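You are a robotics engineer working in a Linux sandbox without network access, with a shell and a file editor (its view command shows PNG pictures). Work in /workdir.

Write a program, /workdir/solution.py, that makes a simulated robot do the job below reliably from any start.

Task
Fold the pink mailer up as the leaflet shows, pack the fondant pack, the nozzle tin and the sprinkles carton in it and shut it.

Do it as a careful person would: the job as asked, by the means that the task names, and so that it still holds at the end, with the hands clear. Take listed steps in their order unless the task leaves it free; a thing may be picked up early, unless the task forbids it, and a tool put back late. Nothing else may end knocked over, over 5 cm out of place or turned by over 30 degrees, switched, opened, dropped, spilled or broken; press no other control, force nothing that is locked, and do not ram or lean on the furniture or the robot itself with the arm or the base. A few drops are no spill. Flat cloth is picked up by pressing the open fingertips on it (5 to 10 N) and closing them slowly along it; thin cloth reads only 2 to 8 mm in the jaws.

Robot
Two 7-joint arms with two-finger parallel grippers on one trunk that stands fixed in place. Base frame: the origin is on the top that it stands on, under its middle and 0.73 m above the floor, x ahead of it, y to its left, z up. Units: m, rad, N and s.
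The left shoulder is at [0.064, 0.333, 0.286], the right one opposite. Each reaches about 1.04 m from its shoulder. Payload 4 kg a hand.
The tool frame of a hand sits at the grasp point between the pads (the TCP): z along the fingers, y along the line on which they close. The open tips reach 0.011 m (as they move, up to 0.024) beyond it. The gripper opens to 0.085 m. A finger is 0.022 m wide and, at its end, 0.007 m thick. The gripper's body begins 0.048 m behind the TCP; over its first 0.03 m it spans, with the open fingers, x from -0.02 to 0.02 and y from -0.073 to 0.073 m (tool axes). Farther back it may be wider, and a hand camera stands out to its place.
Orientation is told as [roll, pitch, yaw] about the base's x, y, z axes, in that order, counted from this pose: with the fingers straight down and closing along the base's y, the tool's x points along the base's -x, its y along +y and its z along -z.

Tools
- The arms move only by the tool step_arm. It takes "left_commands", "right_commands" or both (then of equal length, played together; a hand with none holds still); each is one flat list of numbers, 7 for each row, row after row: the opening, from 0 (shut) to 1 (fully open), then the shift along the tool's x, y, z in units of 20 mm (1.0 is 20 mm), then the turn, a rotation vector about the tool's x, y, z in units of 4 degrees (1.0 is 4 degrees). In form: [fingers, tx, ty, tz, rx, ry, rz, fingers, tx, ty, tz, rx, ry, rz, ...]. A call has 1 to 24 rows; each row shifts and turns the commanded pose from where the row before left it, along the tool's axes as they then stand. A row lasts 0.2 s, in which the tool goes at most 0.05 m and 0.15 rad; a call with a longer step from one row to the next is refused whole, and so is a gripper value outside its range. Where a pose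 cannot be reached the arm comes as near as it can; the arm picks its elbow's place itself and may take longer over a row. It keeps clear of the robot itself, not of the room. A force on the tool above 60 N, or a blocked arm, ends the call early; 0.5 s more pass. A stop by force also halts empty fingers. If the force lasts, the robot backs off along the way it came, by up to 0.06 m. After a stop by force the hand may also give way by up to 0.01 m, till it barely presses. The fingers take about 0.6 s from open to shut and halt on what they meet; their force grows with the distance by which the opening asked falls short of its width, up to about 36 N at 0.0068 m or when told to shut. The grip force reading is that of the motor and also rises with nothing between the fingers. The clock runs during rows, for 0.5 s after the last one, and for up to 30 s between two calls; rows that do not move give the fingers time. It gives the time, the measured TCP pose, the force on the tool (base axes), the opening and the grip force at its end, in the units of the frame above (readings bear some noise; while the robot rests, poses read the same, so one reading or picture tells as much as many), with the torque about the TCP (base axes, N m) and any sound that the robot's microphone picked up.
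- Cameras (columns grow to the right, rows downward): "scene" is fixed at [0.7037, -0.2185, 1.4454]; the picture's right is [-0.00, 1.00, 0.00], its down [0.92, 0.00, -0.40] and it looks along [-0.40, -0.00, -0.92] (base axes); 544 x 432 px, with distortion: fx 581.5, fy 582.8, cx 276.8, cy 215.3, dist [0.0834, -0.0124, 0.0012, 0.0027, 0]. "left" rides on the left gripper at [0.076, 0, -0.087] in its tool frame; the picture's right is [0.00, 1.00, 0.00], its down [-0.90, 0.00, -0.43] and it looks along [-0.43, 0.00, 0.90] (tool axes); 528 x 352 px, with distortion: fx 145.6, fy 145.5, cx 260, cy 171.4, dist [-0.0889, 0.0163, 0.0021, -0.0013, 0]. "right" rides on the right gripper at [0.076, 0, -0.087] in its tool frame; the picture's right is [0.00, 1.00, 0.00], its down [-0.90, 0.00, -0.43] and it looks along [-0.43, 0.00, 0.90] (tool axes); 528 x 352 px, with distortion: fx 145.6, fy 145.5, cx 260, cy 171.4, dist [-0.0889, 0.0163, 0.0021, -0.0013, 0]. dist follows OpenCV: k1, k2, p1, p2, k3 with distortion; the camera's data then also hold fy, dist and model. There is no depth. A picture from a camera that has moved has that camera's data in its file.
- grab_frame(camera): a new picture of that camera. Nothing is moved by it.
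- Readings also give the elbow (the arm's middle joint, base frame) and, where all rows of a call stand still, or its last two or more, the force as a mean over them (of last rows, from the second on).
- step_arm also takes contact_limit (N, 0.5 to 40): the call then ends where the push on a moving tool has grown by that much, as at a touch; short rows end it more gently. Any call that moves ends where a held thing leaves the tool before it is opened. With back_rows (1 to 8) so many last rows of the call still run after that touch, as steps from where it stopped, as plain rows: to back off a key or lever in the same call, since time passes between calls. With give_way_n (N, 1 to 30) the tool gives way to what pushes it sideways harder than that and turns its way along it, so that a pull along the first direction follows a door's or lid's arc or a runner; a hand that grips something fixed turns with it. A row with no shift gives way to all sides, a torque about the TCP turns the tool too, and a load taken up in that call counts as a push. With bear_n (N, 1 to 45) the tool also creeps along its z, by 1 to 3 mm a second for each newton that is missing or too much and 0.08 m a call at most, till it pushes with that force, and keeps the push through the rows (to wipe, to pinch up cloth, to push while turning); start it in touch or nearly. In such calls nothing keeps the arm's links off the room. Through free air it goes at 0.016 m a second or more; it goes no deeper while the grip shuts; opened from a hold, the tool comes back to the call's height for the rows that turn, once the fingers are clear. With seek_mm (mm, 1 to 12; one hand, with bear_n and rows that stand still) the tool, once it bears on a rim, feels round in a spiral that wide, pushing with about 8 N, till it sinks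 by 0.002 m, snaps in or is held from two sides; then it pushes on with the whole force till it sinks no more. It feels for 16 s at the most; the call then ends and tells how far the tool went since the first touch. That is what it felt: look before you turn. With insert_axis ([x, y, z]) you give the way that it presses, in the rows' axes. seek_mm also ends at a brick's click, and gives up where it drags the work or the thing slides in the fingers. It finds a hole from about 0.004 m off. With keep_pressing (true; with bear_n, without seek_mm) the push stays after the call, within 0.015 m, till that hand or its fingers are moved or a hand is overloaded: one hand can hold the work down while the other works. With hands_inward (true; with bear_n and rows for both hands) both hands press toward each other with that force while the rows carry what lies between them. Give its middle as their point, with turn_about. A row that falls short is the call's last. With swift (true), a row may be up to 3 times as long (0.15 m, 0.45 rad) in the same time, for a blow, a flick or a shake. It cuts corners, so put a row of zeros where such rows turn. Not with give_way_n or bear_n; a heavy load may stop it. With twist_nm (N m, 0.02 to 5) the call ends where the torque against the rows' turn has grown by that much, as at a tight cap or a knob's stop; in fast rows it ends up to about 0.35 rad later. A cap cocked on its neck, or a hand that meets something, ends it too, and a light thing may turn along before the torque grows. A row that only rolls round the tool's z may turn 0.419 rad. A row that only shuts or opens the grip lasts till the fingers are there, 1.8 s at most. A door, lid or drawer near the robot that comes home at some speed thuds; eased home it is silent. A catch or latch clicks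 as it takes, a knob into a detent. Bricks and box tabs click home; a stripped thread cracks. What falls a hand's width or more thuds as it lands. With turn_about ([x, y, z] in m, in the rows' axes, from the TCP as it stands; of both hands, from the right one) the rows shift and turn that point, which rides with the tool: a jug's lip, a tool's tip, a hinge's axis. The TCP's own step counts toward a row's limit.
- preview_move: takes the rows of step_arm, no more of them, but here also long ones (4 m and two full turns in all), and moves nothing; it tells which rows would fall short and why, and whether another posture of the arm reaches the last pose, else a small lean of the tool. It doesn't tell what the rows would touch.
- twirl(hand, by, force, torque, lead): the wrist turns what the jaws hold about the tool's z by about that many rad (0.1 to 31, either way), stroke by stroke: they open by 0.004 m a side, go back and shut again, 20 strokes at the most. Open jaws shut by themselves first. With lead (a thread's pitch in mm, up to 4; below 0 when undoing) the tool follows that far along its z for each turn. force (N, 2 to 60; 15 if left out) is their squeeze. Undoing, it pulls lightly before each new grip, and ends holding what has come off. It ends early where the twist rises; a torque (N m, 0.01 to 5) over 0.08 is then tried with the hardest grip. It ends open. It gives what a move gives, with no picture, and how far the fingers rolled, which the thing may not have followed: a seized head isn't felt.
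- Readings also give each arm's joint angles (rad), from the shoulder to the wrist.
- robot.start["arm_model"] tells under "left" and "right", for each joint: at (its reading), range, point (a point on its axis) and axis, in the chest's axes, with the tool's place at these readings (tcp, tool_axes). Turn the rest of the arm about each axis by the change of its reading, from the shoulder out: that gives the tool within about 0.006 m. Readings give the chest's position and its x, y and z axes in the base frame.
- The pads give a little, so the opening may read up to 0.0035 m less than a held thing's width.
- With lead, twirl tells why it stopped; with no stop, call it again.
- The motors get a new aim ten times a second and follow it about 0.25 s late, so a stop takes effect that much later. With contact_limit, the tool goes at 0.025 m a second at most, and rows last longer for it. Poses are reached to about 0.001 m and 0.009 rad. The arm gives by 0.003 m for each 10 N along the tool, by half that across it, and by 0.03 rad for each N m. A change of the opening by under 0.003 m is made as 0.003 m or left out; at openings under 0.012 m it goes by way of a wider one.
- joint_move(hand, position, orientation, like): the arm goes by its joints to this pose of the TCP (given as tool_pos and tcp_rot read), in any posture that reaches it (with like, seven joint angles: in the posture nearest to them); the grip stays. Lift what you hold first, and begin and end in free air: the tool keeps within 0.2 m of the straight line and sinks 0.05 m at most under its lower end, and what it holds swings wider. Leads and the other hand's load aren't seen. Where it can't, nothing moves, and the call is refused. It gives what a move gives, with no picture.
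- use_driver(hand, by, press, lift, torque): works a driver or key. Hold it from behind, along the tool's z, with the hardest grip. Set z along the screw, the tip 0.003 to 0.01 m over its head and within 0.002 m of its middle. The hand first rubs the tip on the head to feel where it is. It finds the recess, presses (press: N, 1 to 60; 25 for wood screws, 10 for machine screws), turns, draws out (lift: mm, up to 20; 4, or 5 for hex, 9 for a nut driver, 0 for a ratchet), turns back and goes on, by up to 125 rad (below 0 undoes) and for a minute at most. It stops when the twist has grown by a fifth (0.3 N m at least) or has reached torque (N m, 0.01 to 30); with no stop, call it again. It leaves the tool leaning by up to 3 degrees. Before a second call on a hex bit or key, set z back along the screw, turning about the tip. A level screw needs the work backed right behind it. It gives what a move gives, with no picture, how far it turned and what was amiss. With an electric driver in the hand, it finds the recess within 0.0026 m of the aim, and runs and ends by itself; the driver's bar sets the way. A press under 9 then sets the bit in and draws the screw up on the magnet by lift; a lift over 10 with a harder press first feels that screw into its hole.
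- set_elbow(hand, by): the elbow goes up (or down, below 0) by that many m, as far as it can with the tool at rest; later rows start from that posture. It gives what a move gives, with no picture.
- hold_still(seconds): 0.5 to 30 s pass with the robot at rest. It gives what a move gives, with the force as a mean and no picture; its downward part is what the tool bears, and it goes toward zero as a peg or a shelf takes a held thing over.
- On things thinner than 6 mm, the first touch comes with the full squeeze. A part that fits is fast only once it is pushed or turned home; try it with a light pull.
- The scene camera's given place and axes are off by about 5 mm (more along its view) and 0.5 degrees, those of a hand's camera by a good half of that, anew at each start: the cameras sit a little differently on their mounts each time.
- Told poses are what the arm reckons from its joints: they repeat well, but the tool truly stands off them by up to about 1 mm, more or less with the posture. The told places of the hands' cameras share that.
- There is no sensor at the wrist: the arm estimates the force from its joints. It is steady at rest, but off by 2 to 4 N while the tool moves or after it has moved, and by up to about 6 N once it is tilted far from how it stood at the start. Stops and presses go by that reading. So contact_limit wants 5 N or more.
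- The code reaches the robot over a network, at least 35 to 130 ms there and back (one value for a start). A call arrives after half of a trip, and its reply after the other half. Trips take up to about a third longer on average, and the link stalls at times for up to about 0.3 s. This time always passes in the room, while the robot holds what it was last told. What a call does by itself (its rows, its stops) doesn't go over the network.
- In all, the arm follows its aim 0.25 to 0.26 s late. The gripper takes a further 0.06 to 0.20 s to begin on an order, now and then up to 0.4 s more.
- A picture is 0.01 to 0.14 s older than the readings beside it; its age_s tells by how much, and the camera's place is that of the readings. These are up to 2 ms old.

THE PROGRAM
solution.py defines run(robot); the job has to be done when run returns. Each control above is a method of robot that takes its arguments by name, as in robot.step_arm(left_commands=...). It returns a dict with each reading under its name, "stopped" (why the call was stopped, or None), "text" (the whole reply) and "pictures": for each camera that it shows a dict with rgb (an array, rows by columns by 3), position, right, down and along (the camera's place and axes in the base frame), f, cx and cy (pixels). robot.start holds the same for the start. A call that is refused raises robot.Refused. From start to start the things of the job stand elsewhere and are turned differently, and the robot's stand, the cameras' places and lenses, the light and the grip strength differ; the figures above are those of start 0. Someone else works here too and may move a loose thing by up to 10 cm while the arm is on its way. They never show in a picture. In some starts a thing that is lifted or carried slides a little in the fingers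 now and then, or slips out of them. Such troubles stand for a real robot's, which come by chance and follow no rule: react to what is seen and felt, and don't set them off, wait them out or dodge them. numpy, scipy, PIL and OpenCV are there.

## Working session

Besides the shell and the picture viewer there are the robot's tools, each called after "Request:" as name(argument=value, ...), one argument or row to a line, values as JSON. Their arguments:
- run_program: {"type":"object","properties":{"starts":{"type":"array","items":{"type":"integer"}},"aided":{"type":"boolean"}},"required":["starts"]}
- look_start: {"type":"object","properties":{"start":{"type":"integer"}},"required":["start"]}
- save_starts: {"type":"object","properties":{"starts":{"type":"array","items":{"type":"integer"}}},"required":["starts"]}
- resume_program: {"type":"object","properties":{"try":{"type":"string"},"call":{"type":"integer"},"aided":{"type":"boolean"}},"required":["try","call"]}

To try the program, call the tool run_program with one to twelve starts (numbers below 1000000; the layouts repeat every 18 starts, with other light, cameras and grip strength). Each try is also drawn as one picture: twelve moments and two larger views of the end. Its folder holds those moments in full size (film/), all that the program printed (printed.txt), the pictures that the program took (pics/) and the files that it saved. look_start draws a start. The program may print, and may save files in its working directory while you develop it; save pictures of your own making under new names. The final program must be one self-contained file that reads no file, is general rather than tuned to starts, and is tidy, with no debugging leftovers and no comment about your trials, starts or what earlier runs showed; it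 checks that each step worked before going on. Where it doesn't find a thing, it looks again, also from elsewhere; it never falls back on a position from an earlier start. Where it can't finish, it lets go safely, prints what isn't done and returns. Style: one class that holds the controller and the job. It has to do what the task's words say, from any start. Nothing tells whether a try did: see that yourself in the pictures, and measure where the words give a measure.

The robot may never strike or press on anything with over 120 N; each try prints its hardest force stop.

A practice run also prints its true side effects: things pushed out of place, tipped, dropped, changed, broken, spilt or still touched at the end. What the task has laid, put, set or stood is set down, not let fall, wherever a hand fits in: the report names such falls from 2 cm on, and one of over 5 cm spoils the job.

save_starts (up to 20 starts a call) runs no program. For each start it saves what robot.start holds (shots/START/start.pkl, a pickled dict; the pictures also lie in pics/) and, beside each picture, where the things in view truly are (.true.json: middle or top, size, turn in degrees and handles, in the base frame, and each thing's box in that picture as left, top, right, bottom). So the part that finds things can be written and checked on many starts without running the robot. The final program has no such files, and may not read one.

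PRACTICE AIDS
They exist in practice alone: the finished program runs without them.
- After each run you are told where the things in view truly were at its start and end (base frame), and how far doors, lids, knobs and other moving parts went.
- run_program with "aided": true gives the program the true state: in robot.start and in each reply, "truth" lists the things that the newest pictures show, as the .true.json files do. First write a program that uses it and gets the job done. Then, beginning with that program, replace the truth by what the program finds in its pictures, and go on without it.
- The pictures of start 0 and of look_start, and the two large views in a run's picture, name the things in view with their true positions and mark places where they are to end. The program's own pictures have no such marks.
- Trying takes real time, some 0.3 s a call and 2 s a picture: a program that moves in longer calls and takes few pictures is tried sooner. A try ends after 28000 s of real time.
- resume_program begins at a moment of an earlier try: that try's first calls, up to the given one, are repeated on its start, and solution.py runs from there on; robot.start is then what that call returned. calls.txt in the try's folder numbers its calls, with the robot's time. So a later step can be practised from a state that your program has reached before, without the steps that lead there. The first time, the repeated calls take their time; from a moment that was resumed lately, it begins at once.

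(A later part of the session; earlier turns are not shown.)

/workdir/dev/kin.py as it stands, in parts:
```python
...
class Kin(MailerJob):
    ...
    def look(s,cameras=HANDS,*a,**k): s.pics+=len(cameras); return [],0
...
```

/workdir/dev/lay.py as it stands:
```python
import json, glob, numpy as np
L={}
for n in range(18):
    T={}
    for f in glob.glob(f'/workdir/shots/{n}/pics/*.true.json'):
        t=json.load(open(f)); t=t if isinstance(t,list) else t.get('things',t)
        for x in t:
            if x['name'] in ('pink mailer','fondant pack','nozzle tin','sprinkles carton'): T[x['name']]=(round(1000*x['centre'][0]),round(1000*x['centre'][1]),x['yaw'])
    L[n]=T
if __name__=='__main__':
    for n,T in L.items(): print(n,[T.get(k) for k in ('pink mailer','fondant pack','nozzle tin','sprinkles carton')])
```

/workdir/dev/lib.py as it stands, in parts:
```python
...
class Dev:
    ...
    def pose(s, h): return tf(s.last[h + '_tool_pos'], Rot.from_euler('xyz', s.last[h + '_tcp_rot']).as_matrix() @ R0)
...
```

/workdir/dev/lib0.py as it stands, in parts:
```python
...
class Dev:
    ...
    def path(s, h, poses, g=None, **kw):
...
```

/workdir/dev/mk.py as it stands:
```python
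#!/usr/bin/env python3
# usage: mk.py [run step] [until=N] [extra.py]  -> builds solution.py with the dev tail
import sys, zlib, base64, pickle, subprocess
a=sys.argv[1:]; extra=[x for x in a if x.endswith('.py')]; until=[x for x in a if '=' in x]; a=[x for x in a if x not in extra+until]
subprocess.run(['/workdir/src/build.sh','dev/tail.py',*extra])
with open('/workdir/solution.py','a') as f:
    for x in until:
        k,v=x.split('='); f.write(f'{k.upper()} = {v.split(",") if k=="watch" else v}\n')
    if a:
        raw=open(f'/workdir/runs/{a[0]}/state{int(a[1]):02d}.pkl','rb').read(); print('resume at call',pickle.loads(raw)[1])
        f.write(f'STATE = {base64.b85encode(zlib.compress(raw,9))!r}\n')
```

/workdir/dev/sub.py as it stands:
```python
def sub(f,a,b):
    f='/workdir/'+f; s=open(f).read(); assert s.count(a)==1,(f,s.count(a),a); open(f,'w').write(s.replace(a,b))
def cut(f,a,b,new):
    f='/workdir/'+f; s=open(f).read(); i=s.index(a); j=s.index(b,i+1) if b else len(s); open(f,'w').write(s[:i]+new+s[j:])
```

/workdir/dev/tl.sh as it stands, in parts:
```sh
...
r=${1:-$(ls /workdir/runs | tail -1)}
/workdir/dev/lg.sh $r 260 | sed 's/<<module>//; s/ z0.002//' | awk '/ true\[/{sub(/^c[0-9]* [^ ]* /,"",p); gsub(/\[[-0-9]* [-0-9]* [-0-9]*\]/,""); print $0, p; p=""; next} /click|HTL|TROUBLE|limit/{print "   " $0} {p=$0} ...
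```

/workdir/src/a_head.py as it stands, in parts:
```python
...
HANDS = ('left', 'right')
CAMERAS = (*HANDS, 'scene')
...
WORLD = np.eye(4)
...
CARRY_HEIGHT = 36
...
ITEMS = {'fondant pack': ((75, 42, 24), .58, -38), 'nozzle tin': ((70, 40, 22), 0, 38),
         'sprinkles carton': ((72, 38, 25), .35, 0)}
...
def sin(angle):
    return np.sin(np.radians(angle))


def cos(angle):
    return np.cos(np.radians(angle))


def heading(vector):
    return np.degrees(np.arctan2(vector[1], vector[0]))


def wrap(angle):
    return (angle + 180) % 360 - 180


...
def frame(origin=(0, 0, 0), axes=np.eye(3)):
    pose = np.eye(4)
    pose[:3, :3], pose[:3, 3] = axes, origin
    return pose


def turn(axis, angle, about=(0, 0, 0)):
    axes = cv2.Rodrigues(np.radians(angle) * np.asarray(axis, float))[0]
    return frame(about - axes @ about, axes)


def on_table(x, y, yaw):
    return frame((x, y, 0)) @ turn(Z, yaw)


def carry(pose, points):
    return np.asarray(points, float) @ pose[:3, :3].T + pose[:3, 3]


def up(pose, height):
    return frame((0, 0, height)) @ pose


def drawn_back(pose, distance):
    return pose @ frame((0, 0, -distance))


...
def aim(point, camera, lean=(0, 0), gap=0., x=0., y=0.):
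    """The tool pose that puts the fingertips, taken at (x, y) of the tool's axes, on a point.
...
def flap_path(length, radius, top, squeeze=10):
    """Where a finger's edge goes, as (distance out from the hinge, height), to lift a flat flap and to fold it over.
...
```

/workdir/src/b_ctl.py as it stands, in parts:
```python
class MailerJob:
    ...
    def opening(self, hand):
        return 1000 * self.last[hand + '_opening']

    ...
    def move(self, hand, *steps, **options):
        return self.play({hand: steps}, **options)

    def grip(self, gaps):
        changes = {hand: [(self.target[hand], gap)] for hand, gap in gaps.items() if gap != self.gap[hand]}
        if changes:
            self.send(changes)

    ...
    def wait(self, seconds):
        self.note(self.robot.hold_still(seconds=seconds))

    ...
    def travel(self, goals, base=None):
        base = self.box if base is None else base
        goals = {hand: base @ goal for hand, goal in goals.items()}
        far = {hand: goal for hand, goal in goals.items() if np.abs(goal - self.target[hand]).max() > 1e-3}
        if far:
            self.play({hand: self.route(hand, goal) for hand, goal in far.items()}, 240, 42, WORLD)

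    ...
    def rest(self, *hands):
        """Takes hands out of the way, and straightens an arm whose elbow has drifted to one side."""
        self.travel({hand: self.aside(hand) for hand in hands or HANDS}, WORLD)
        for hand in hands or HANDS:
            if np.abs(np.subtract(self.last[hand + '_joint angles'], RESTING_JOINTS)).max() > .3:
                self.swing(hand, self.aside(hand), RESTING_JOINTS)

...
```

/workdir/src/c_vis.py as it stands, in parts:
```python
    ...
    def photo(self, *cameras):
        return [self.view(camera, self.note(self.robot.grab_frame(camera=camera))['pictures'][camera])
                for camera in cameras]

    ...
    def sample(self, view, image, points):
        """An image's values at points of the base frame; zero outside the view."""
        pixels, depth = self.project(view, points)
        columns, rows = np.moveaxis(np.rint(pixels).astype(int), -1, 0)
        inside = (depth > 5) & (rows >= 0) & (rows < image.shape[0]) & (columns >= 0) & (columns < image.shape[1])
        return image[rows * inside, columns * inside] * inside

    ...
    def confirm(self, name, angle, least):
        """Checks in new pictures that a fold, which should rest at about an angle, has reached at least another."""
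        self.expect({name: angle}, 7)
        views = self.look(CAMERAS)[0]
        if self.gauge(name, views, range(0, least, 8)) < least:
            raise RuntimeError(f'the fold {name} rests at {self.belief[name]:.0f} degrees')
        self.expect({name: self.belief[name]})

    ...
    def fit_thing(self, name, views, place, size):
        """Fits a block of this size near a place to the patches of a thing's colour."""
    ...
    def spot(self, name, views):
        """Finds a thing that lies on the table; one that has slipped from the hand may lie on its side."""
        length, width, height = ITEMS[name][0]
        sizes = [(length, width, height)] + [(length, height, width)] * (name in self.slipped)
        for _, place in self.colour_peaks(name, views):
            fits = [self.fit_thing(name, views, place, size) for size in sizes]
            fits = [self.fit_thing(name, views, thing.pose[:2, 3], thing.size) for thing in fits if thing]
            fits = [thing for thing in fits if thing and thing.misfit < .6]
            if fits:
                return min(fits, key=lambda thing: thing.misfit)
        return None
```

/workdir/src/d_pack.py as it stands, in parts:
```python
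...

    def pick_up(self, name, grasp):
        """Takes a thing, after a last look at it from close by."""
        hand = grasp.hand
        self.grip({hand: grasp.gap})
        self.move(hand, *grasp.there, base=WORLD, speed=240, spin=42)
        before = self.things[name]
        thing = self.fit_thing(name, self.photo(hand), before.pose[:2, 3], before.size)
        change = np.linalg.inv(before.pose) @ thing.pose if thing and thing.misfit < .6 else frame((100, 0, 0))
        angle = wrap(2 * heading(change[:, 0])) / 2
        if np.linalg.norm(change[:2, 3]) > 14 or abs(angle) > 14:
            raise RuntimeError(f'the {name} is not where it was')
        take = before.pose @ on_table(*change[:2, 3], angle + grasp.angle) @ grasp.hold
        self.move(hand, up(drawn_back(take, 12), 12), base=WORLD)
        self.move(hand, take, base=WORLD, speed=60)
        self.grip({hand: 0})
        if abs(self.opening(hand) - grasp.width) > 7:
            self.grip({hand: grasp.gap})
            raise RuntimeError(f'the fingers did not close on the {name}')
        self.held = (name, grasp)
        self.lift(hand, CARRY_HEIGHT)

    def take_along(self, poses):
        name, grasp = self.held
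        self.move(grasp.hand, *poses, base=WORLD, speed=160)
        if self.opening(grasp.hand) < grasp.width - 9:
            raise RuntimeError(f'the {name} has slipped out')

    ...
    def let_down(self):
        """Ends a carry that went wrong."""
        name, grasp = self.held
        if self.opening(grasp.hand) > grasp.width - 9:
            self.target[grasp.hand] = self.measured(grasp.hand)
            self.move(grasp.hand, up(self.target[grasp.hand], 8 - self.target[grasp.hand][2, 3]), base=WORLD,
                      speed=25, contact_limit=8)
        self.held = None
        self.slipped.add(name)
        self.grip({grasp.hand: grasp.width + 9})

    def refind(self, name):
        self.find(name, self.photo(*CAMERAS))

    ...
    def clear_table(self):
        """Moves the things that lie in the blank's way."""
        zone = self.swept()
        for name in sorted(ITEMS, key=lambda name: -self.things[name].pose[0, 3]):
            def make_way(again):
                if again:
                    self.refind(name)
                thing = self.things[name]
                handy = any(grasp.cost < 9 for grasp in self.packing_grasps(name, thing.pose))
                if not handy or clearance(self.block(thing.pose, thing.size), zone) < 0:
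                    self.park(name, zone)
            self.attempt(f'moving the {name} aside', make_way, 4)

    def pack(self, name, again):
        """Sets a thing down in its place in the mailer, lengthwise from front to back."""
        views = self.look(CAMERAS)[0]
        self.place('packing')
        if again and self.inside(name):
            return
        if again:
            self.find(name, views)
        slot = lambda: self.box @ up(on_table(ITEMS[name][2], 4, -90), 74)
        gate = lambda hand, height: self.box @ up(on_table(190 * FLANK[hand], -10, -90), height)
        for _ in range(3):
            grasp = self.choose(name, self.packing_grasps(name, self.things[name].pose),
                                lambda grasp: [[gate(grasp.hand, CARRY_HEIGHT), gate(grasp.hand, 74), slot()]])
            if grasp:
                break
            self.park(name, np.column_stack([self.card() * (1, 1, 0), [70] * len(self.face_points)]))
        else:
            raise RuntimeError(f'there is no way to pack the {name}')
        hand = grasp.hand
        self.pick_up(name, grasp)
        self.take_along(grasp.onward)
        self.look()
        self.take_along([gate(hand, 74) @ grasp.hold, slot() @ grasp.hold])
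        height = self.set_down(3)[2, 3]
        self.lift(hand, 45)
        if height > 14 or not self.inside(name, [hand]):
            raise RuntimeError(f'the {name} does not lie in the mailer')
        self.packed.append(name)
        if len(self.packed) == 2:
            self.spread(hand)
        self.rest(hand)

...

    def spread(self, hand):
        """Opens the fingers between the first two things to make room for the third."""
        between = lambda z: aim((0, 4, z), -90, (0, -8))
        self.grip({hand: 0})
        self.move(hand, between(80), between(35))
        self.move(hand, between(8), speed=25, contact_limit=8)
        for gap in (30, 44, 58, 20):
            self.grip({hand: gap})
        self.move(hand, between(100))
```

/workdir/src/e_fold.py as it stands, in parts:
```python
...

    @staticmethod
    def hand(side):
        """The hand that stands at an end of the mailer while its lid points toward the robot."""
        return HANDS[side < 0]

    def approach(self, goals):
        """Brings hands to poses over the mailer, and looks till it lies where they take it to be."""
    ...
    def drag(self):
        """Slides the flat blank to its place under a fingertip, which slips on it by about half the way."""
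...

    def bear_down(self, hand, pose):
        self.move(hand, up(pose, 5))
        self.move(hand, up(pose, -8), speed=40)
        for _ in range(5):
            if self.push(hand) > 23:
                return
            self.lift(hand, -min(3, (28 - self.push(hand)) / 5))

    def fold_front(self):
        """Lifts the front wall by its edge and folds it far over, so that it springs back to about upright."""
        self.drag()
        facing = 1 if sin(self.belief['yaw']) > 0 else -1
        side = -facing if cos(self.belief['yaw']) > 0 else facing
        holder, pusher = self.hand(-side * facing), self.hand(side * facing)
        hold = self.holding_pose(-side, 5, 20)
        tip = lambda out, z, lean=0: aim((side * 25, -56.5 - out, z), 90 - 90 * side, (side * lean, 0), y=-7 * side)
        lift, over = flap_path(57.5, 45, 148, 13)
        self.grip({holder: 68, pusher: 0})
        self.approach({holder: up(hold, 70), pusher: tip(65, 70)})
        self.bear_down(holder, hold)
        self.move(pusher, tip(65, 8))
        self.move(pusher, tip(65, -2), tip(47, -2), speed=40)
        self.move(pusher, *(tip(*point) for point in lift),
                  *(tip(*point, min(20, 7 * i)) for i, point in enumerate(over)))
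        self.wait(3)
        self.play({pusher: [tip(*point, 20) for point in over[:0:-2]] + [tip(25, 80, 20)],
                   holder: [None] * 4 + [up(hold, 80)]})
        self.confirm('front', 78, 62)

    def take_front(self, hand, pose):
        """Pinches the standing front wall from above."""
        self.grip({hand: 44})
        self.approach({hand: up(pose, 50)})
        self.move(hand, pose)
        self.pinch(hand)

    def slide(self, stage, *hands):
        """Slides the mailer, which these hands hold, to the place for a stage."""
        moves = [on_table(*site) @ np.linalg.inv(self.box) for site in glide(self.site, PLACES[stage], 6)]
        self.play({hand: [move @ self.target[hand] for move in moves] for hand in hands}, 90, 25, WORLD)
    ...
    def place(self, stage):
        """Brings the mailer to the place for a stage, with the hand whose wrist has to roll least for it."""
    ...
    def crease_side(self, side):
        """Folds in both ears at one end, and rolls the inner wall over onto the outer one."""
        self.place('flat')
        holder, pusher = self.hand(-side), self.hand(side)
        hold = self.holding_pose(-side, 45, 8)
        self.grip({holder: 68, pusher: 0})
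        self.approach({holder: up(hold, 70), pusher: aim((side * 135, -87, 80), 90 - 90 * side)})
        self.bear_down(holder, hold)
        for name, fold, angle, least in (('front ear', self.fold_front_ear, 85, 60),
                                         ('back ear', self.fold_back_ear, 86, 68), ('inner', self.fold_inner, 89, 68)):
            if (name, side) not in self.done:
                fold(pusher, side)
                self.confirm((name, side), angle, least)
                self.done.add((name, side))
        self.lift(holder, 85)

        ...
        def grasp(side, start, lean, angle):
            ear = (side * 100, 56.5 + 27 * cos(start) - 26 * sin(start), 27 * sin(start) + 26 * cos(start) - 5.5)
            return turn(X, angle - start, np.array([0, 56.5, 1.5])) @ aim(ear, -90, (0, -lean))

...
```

```bash
cd /workdir; cat dev/sub.py
cat > /tmp/e.py <<'E'
import sys; sys.path.insert(0,'/workdir/dev')
from sub import *
cut('e_fold.py', '    @staticmethod\n    def holding_pose', '    def bear_down', '''    @staticmethod
    def holding_pose(side, u, v, lean):
        """Two open fingertips on the blank keep it from sliding and turning."""
        return aim((side * u, v, 3), 90 - 90 * side, (side * lean, 0), 68, x=11)

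''')
cut('e_fold.py', '    def fold_front(self)', '    def take_front', '''    def fold_front(self):
        """Lifts the front wall by its edge, then folds it far over, so that it springs back to about upright.

        For the lift the other hand presses close to the hinge, or the floor would rise with the wall.
        """
        if self.belief['front'] < 16:
            self.drag()
        facing = 1 if sin(self.belief['yaw']) > 0 else -1
        side = -facing if cos(self.belief['yaw']) > 0 else facing
        holder, pusher = self.hand(-side * facing), self.hand(side * facing)

        def tip(out, z, lean=0):
            return aim((side * 25, -56.5 - out, z), 90 - 90 * side, (side * lean, 0), y=-7 * side)

        lift, over = flap_path(57.5, 45, 148, 13)
        over = [(*point, min(20, 7 * i)) for i, point in enumerate(over)]
        for v, reach, seconds, angle, least in ((12, 2, 1, 38, 16), (62, 8, 3, 78, 62)):
            if self.belief['front'] < least:
                hold = self.holding_pose(-side, 5, v, 20)
                self.grip({holder: 68, pusher: 0})
                self.approach({holder: up(hold, 70), pusher: tip(65, 70)})
                self.bear_down(holder, hold)
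                self.move(pusher, tip(65, 8))
                self.move(pusher, tip(65, -2), tip(47, -2), speed=40)
                self.move(pusher, *(tip(*point) for point in lift + over[:reach]))
                self.wait(seconds)
                self.move(pusher, *(tip(*point) for point in over[:reach][-2::-2]), tip(40, 80))
                self.lift(holder, 85)
                self.confirm('front', angle, least)

''')
sub('e_fold.py', 'self.holding_pose(-side, 45, 8)', 'self.holding_pose(-side, 45, 62, 8)')
cut('d_pack.py', '    def pick_up', '    def take_along', '''    def pick_up(self, name, grasp):
        """Takes a thing, with looks at it on the way down and a light touch at the end."""
        hand, thing = grasp.hand, self.things[name]
        self.grip({hand: grasp.gap})
        self.move(hand, *grasp.there, base=WORLD, speed=240, spin=42)
        for height, limit in ((thing.size[2] - 8, 14), (0, 7)):
            seen = self.fit_thing(name, self.photo(hand), thing.pose[:2, 3], thing.size)
            change = np.linalg.inv(thing.pose) @ seen.pose if seen and seen.misfit < .6 else frame((100, 0, 0))
            angle = wrap(2 * heading(change[:, 0])) / 2
            if max(np.linalg.norm(change[:2, 3]), abs(angle)) > limit:
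                raise RuntimeError(f'the {name} is not where it was')
            thing.pose = thing.pose @ on_table(*change[:2, 3], angle)
            take = thing.pose @ turn(Z, grasp.angle) @ grasp.hold
            if height:
                self.move(hand, up(drawn_back(take, 12), height), base=WORLD)
        self.touched.add(name)
        if not self.move(hand, take, base=WORLD, speed=25, contact_limit=7):
            raise RuntimeError(f'a finger came down on the {name}')
        self.grip({hand: 0})
        if abs(self.opening(hand) - grasp.width) > 7:
            self.grip({hand: grasp.gap})
            raise RuntimeError(f'the fingers did not close on the {name}')
        self.held = (name, grasp)
        self.lift(hand, CARRY_HEIGHT)

''')
sub('d_pack.py', '        self.slipped.add(name)\n', '')
sub('c_vis.py', 'one that has slipped from the hand may lie', 'one that a hand has been at may lie')
sub('c_vis.py', 'name in self.slipped', 'name in self.touched')
sub('b_ctl.py', 'self.slipped', 'self.touched')
sub('g_run.py', 'tries=3', 'tries=5')
sub('d_pack.py', "make_way, 4)", "make_way)")
E
python3 /tmp/e.py; sed -n 1,80p dev/kin.py
```

```text
def sub(f,a,b):
    f='/workdir/'+f; s=open(f).read(); assert s.count(a)==1,(f,s.count(a),a); open(f,'w').write(s.replace(a,b))
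def cut(f,a,b,new):
    f='/workdir/'+f; s=open(f).read(); i=s.index(a); j=s.index(b,i+1) if b else len(s); open(f,'w').write(s[:i]+new+s[j:])
"""Kinematic dry run: no physics, no pictures."""
import os, sys, glob, time, inspect, pickle, numpy as np
exec(''.join(open(f).read() for f in sorted(glob.glob('/workdir/src/[a-z]_*.py'))))
from lay import L
from ik import Arm
ARM={h:Arm(h) for h in HANDS}
np.set_printoptions(precision=0, suppress=True, linewidth=220)
L[0]['sprinkles carton']=(6,182,-155); L[17].setdefault('nozzle tin',(250,150,30))
def elbow(h,P):
    S=SHOULDER[h]; W=(P@WRIST)[:3]; d=np.linalg.norm(W-S); a=(420**2-314**2+d*d)/(2*d); n=unit(W-S); r=np.sqrt(max(0,420**2-a*a)); e=unit(Z-n*n[2])
    return S+a*n+r*e, W, d
def q67(h,P):
    E,W,d=elbow(h,P); f=unit(W-E); z=P[:3,2]; q6=np.degrees(np.arccos(np.clip(f@z,-1,1)))
    ax=unit(np.cross(f,z)); ref=np.cross(ax,z)*-1
    return q6, -np.degrees(np.arctan2(np.cross(ref,P[:3,0])@z, ref@P[:3,0]))
class Fake:
    class Refused(Exception): pass
    def __init__(s,B):
        s.B=B; s.P={h:MailerJob.aside(h) for h in HANDS}; s.g=dict.fromkeys(HANDS,85.); s.t=0; s.calls=0; s.q={h:s.home(h) for h in HANDS}; s.trace=None; s.warn={}; s.job=None; s.start=s.reply(); s.log=[]
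    def home(s,h):
        q=np.array([0,.2,0,2,0,1,-1.6]); return ARM[h].ik(q,s.P[h],200)[0]
    def joint_move(s,hand,position,orientation,like):
        s.P[hand]=frame(1000*np.array(position),Rotation.from_euler('xyz',orientation).as_matrix()@FINGERS_DOWN); q=ARM[hand].ik(np.array(like),s.P[hand],200)[0]; s.t+=1+abs(q-s.q[hand]).max()*2; s.q[hand]=q; return s.reply()
    def reply(s,text=''):
        r=dict(stopped=None,text=text,time=s.t)
        for h in HANDS:
            g=s.g[h]
            if g<1: g=s.width(h)
            r.update({h+'_tool_pos':s.P[h][:3,3]/1000,h+'_tcp_rot':Rotation.from_matrix(s.P[h][:3,:3]@FINGERS_DOWN).as_euler('xyz'),h+'_opening':g/1000,h+'_ft_force':[0,0,36],h+'_elbow':ARM[h].fk(s.q[h])[2][3]/1000,h+'_joint angles':list(s.q[h])})
        return r
    def width(s,h):
        for f in inspect.stack(0):
            if f.function=='pick_up': return f.frame.f_locals['grasp'].width
        return s.job.held[1].width if s.job and s.job.held else 3
    def where(s):
        st=[f for f in inspect.stack(0) if f.filename=='<string>' and f.function not in ('send','play','move','travel','lift','grip','attempt','step','run','<lambda>','rest','approach')]
        return '<'.join(f.function for f in st[:2])
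    def w(s,kind,h,val,worst):
        k=(s.where(),kind,h); s.warn[k]=worst(s.warn.get(k,val),val)
    def walk(s,kw):
        P=dict(s.P); rows={h:np.reshape(kw[h+'_commands'],(-1,7)) for h in HANDS if h+'_commands' in kw}
        for i in range(len(next(iter(rows.values())))):
            for h,r in rows.items(): P[h]=P[h]@frame(r[i,1:4]*20,Rotation.from_rotvec(np.radians(r[i,4:]*4)).as_matrix())
            yield dict(P),{h:r[i] for h,r in rows.items()}
    def preview_move(s,**kw):
        q=dict(s.q)
        for P,rows in s.walk(kw):
            for h in rows:
                q[h],e=ARM[h].ik(q[h],P[h]); J=ARM[h].fk(q[h])[2]; O=ARM[HANDS[h=='left']].fk(q[HANDS[h=='left']])[2]
                A=np.array([(*p,45) for i in (1,3,5) for p in np.linspace(J[i],J[i+2] if i<5 else J[6],8)]); B=np.array([(*p,50) for i in (1,3) for p in np.linspace(O[i],O[i+2],8)])
                if e>2 or clearance(A,B)<3 or clearance(A,TRUNK[24:])<3: return dict(text='would fall short')
        return dict(text='every row is in reach')
    def step_arm(s,**kw):
        s.calls+=1; s.t+=.7
        for P,rows in s.walk(kw):
            s.t+=.2; s.P=P
            for h,r in rows.items():
                assert np.linalg.norm(r[1:4])*20<=50 and np.radians(np.linalg.norm(r[4:])*4)<=.15 and 0<=r[0]<=1, r
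                s.g[h]=r[0]*85; old=s.q[h]; s.q[h],e=ARM[h].ik(old,P[h]); J=ARM[h].fk(s.q[h])[2]; E,W=J[3],J[5]; d=np.linalg.norm(W-SHOULDER[h]); q=np.degrees(s.q[h]); b=hand_balls(P[h],s.g[h]); o=HANDS[h=='left']
                if d<247: s.w('near',h,d,min)
                if d>700: s.w('far',h,d,max)
                if e>1: s.w('SHORT',h,e,max)
                for i,lim in ((2,95),(4,165),(5,113),(6,168)):
                    if abs(q[i])>lim: s.w(f'q{i+1}',h,abs(q[i]),max)
                if abs(s.q[h]-old).max()>.6: s.w('jerk',h,np.degrees(abs(s.q[h]-old).max()),max)
                z=(b[6:,2]-b[6:,3]).min()
                if z<0: s.w('table',h,z,min)
                c=clearance(b,hand_balls(P[o],s.g[o]))
                if c<4: s.w('hands',h,c,min)
                c=clearance(b,TRUNK)
                if c<3: s.w('trunk',h,c,min)
                arm=np.array([(*p,50) for p in np.linspace(E,W,8)]+[(*p,50) for p in np.linspace(W,W+200*P[h][:3,2],8)])
                Eo,Wo=ARM[o].fk(s.q[o])[2][[3,5]]; c=clearance(arm,np.array([(*p,50) for p in np.linspace(Eo,Wo,8)]+[(*p,50) for p in np.linspace(Wo,Wo+100*P[o][:3,2],4)]))
                if c<3: s.w('arms',h,c,min)
                if s.B:
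                    A=np.vstack([arm,b,[(*p,50) for p in np.linspace(SHOULDER[h],E,8)]]); c=(np.hypot(np.maximum(467-A[:,0],0),np.maximum(np.abs(A[:,2]-382)-28,0))-A[:,3]).min()
                    if c<20: s.w('sill',h,c,min)
                j=s.job
                if j.things:
                    near=[(clearance(b,j.block(t.pose,t.size)),n) for n,t in j.things.items() if n not in j.packed and not any(f.frame.f_locals.get('name')==n for f in inspect.stack(0) if f.function in ('park','pack'))] if P[h][2,3]<130 else []Traceback (most recent call last):
  File "/tmp/e.py", line 3, in <module>
    cut('e_fold.py', '    @staticmethod\n    def holding_pose', '    def bear_down', '''    @staticmethod
    ~~~^^^^^^^^^^^^^^^^^^^^^^^^^^^^^^^^^^^^^^^^^^^^^^^^^^^^^^^^^^^^^^^^^^^^^^^^^^^^^^^^^^^^^^^^^^^^^^^^^^
        def holding_pose(side, u, v, lean):
        ^^^^^^^^^^^^^^^^^^^^^^^^^^^^^^^^^^^
    ...<2 lines>...
    
    
    ''')
    ^^^^
  File "/workdir/dev/sub.py", line 4, in cut
    f='/workdir/'+f; s=open(f).read(); i=s.index(a); j=s.index(b,i+1) if b else len(s); open(f,'w').write(s[:i]+new+s[j:])
                       ~~~~^^^
FileNotFoundError: [Errno 2] No such file or directory: '/workdir/e_fold.py'
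```

```bash
cd /workdir; sed -i "s#f='/workdir/'+f;#f='/workdir/'+(f if '/' in f or f[1]!='_' else 'src/'+f);#" dev/sub.py; python3 /tmp/e.py; sed -n 80,140p dev/kin.py; cd dev; python3 kin.py 8 5 2>&1 | cut -c1-200
```

```text
                    near=[(clearance(b,j.block(t.pose,t.size)),n) for n,t in j.things.items() if n not in j.packed and not any(f.frame.f_locals.get('name')==n for f in inspect.stack(0) if f.function in ('park','pack'))] if P[h][2,3]<130 else []
                    if near and min(near)[0]<3: s.w('item',h,min(near)[0],min)
            if s.trace and os.environ.get('ALL') and any(s.trace==f.function for f in inspect.stack(0)): print('     ',s.where(),*[(h[0],np.degrees(s.q[h]),P[h][:3,3],ARM[h].fk(s.q[h])[2][5],ARM[h].fk(s.q[h])[2][3]) for h in rows])
        if s.trace and s.trace in s.where(): print('  ',s.where(),*[(h[0],np.degrees(s.q[h]),ARM[h].fk(s.q[h])[2][3]) for h in rows])
        return s.reply('click click')
    def hold_still(s,seconds): s.t+=seconds; return s.reply()
    def set_elbow(s,hand,by):
        a=ARM[hand]; q=s.q[hand]; z0=a.fk(q)[2][3,2]; s.t+=2
        for i in range(100):
            t,R,P,A=a.fk(q); n=np.linalg.svd(np.vstack([np.cross(A,(t-P)/1000).T,A.T]))[2][-1]; g=np.cross(A[:3],P[3]-P[:3])[:,2]@n[:3]; new,e=a.ik(np.clip(q+.03*n*np.sign(g),a.lo,a.hi),s.P[hand])
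            if e>1 or a.fk(new)[2][3,2]<=P[3,2]+.01 or P[3,2]>z0+1000*by: break
            q=new
        s.q[hand]=q; return s.reply()
class Kin(MailerJob):
    def survey(s):
        T=s.T; s.belief.update(zip(('x','y','yaw'),map(float,T['pink mailer']))); s.room=450 if s.robot.B else 700
        for n in ITEMS: s.things[n]=SimpleNamespace(pose=on_table(*T[n]),size=ITEMS[n][0],misfit=0)
    def over_table(s,pts):
        p=np.array(pts); return ((p[:,0]>-60)&(p[:,1]>-450)&~((p[:,0]>390)&(p[:,1]>240))).all() if s.robot.B else (p[:,0]<355).all()
    def photo(s,*c): s.pics+=len(c); return []
    pics=0
    def look(s,cameras=HANDS,*a,**k): s.pics+=len(cameras); return [],0
    def gauge(s,name,*a): return s.belief[name]
    def find(s,*a): pass
    def fit_thing(s,name,*a): return s.things[name]
    def inside(s,name,hands=HANDS,*a,**k):
        s.travel({hands[0]:aim((ITEMS[name][2],20,110),-90,(0,-12),50)}); return True
    def pick_up(s,name,g):
        print(f'   pick {name[:3]} at {s.things[name].pose[:2,3]} {g.hand} angle {g.angle} lean {np.degrees(np.arcsin(-g.hold[0,2])):.0f} cost {g.cost:.0f} for {inspect.stack(0)[1].function}'); super().pick_up(name,g)
def one(n):
    r=Fake(L[n]['pink mailer'][2]<0); j=Kin(r); r.job=j; r.trace=os.environ.get('TR'); j.T=L[n]; t=time.process_time(); j.run()
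    print(n,f'sim {r.t:.0f}s calls {r.calls} pics {j.pics} cpu {time.process_time()-t:.0f}')
    for k,v in r.warn.items(): print('     ',*k,round(float(v)))
if __name__=='__main__':
    for n in map(int,sys.argv[1:]): one(n)
   pick noz at [157. 322.] left angle 180 lean 48 cost 20 for park
   pick spr at [ 91. 226.] left angle 180 lean 32 cost 12 for park
   pick fon at [ 187. -383.] right angle 0 lean 24 cost 8 for pack
   pick noz at [290. 330.] left angle 180 lean 8 cost 0 for pack
   pick spr at [255. 405.] left angle 180 lean 8 cost 0 for pack
The mailer is folded, packed and shut.
8 sim 591s calls 281 pics 99 cpu 12
      fold_back_ear<crease_side hands left 1
      fold_back_ear<crease_side hands right 1
   pick spr at [ 282. -186.] right angle 0 lean 8 cost 0 for park
   pick noz at [ 107. -192.] left angle 180 lean -8 cost 35 for park
   pick fon at [  0. 550.] left angle 180 lean 8 cost 0 for pack
   pick noz at [290. 355.] left angle 0 lean 8 cost 0 for pack
   pick spr at [ 290. -330.] right angle 0 lean 8 cost 0 for pack
The mailer is folded, packed and shut.
5 sim 607s calls 287 pics 103 cpu 16
      fold_front q7 right 174
      fold_back_ear<crease_side hands left 1
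      fold_back_ear<crease_side hands right 1
      latch<first_end sill left 15
```

```bash
cd /workdir; cat > /tmp/e.py <<'E'
import sys; sys.path.insert(0,'/workdir/dev')
from sub import *
cut('d_pack.py', '    def pack(self', '        slot = lambda', '''    def pack(self, name, again):
        self.look(CAMERAS)
        self.place('packing')
        if not (again and self.inside(name, 'left')):
            if len(self.packed) == 2:
                self.spread('left')
            if again:
                self.rest()
                self.refind(name)
            self.put_in(name)
        self.packed.append(name)
        self.rest()

    def put_in(self, name):
        """Sets a thing down in its place in the mailer, lengthwise from front to back."""
''')
cut('d_pack.py', '        if height > 14 or', '    def spread', '''        if height > 14 or not self.inside(name, hand):
            raise RuntimeError(f'the {name} does not lie in the mailer')

    def inside(self, name, hand):
        """Whether a look from above shows a thing within the mailer's walls."""
        self.travel({hand: aim((ITEMS[name][2], 20, 110), -90, (0, -12), 50)})
        view, = self.photo(hand)
        grid = carry(self.box, list(itertools.product(range(-92, 93, 4), range(-52, 53, 4), [26])))
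        return 16 * (self.sample(view, view.colours[name], grid) > .5).sum() > 500

''')
sub('d_pack.py', '''        self.move(hand, between(80), between(35))
''', '''        self.approach({hand: between(100)})
        self.move(hand, between(35))
''')
sub('d_pack.py', '''        self.move(hand, between(100))
''', '''        self.move(hand, between(100))
        self.rest(hand)
''')
sub('dev/kin.py', '''    def inside(s,name,hands=HANDS,*a,**k):
        s.travel({hands[0]:''', '''    def inside(s,name,hand):
        s.travel({hand:''')
E
python3 /tmp/e.py; cd dev; python3 kin.py 8 9 2>&1 | cut -c1-200 | grep -v pick; cd ..; python3 dev/mk.py
```

```text
The mailer is folded, packed and shut.
8 sim 598s calls 283 pics 101 cpu 16
      fold_back_ear<crease_side hands left 1
      fold_back_ear<crease_side hands right 1
The mailer is folded, packed and shut.
9 sim 624s calls 294 pics 109 cpu 17
      fold_front q7 left 175
      fold_back_ear<crease_side hands left 1
      fold_back_ear<crease_side hands right 1
      latch<first_end sill left 15
1542 solution.py
```

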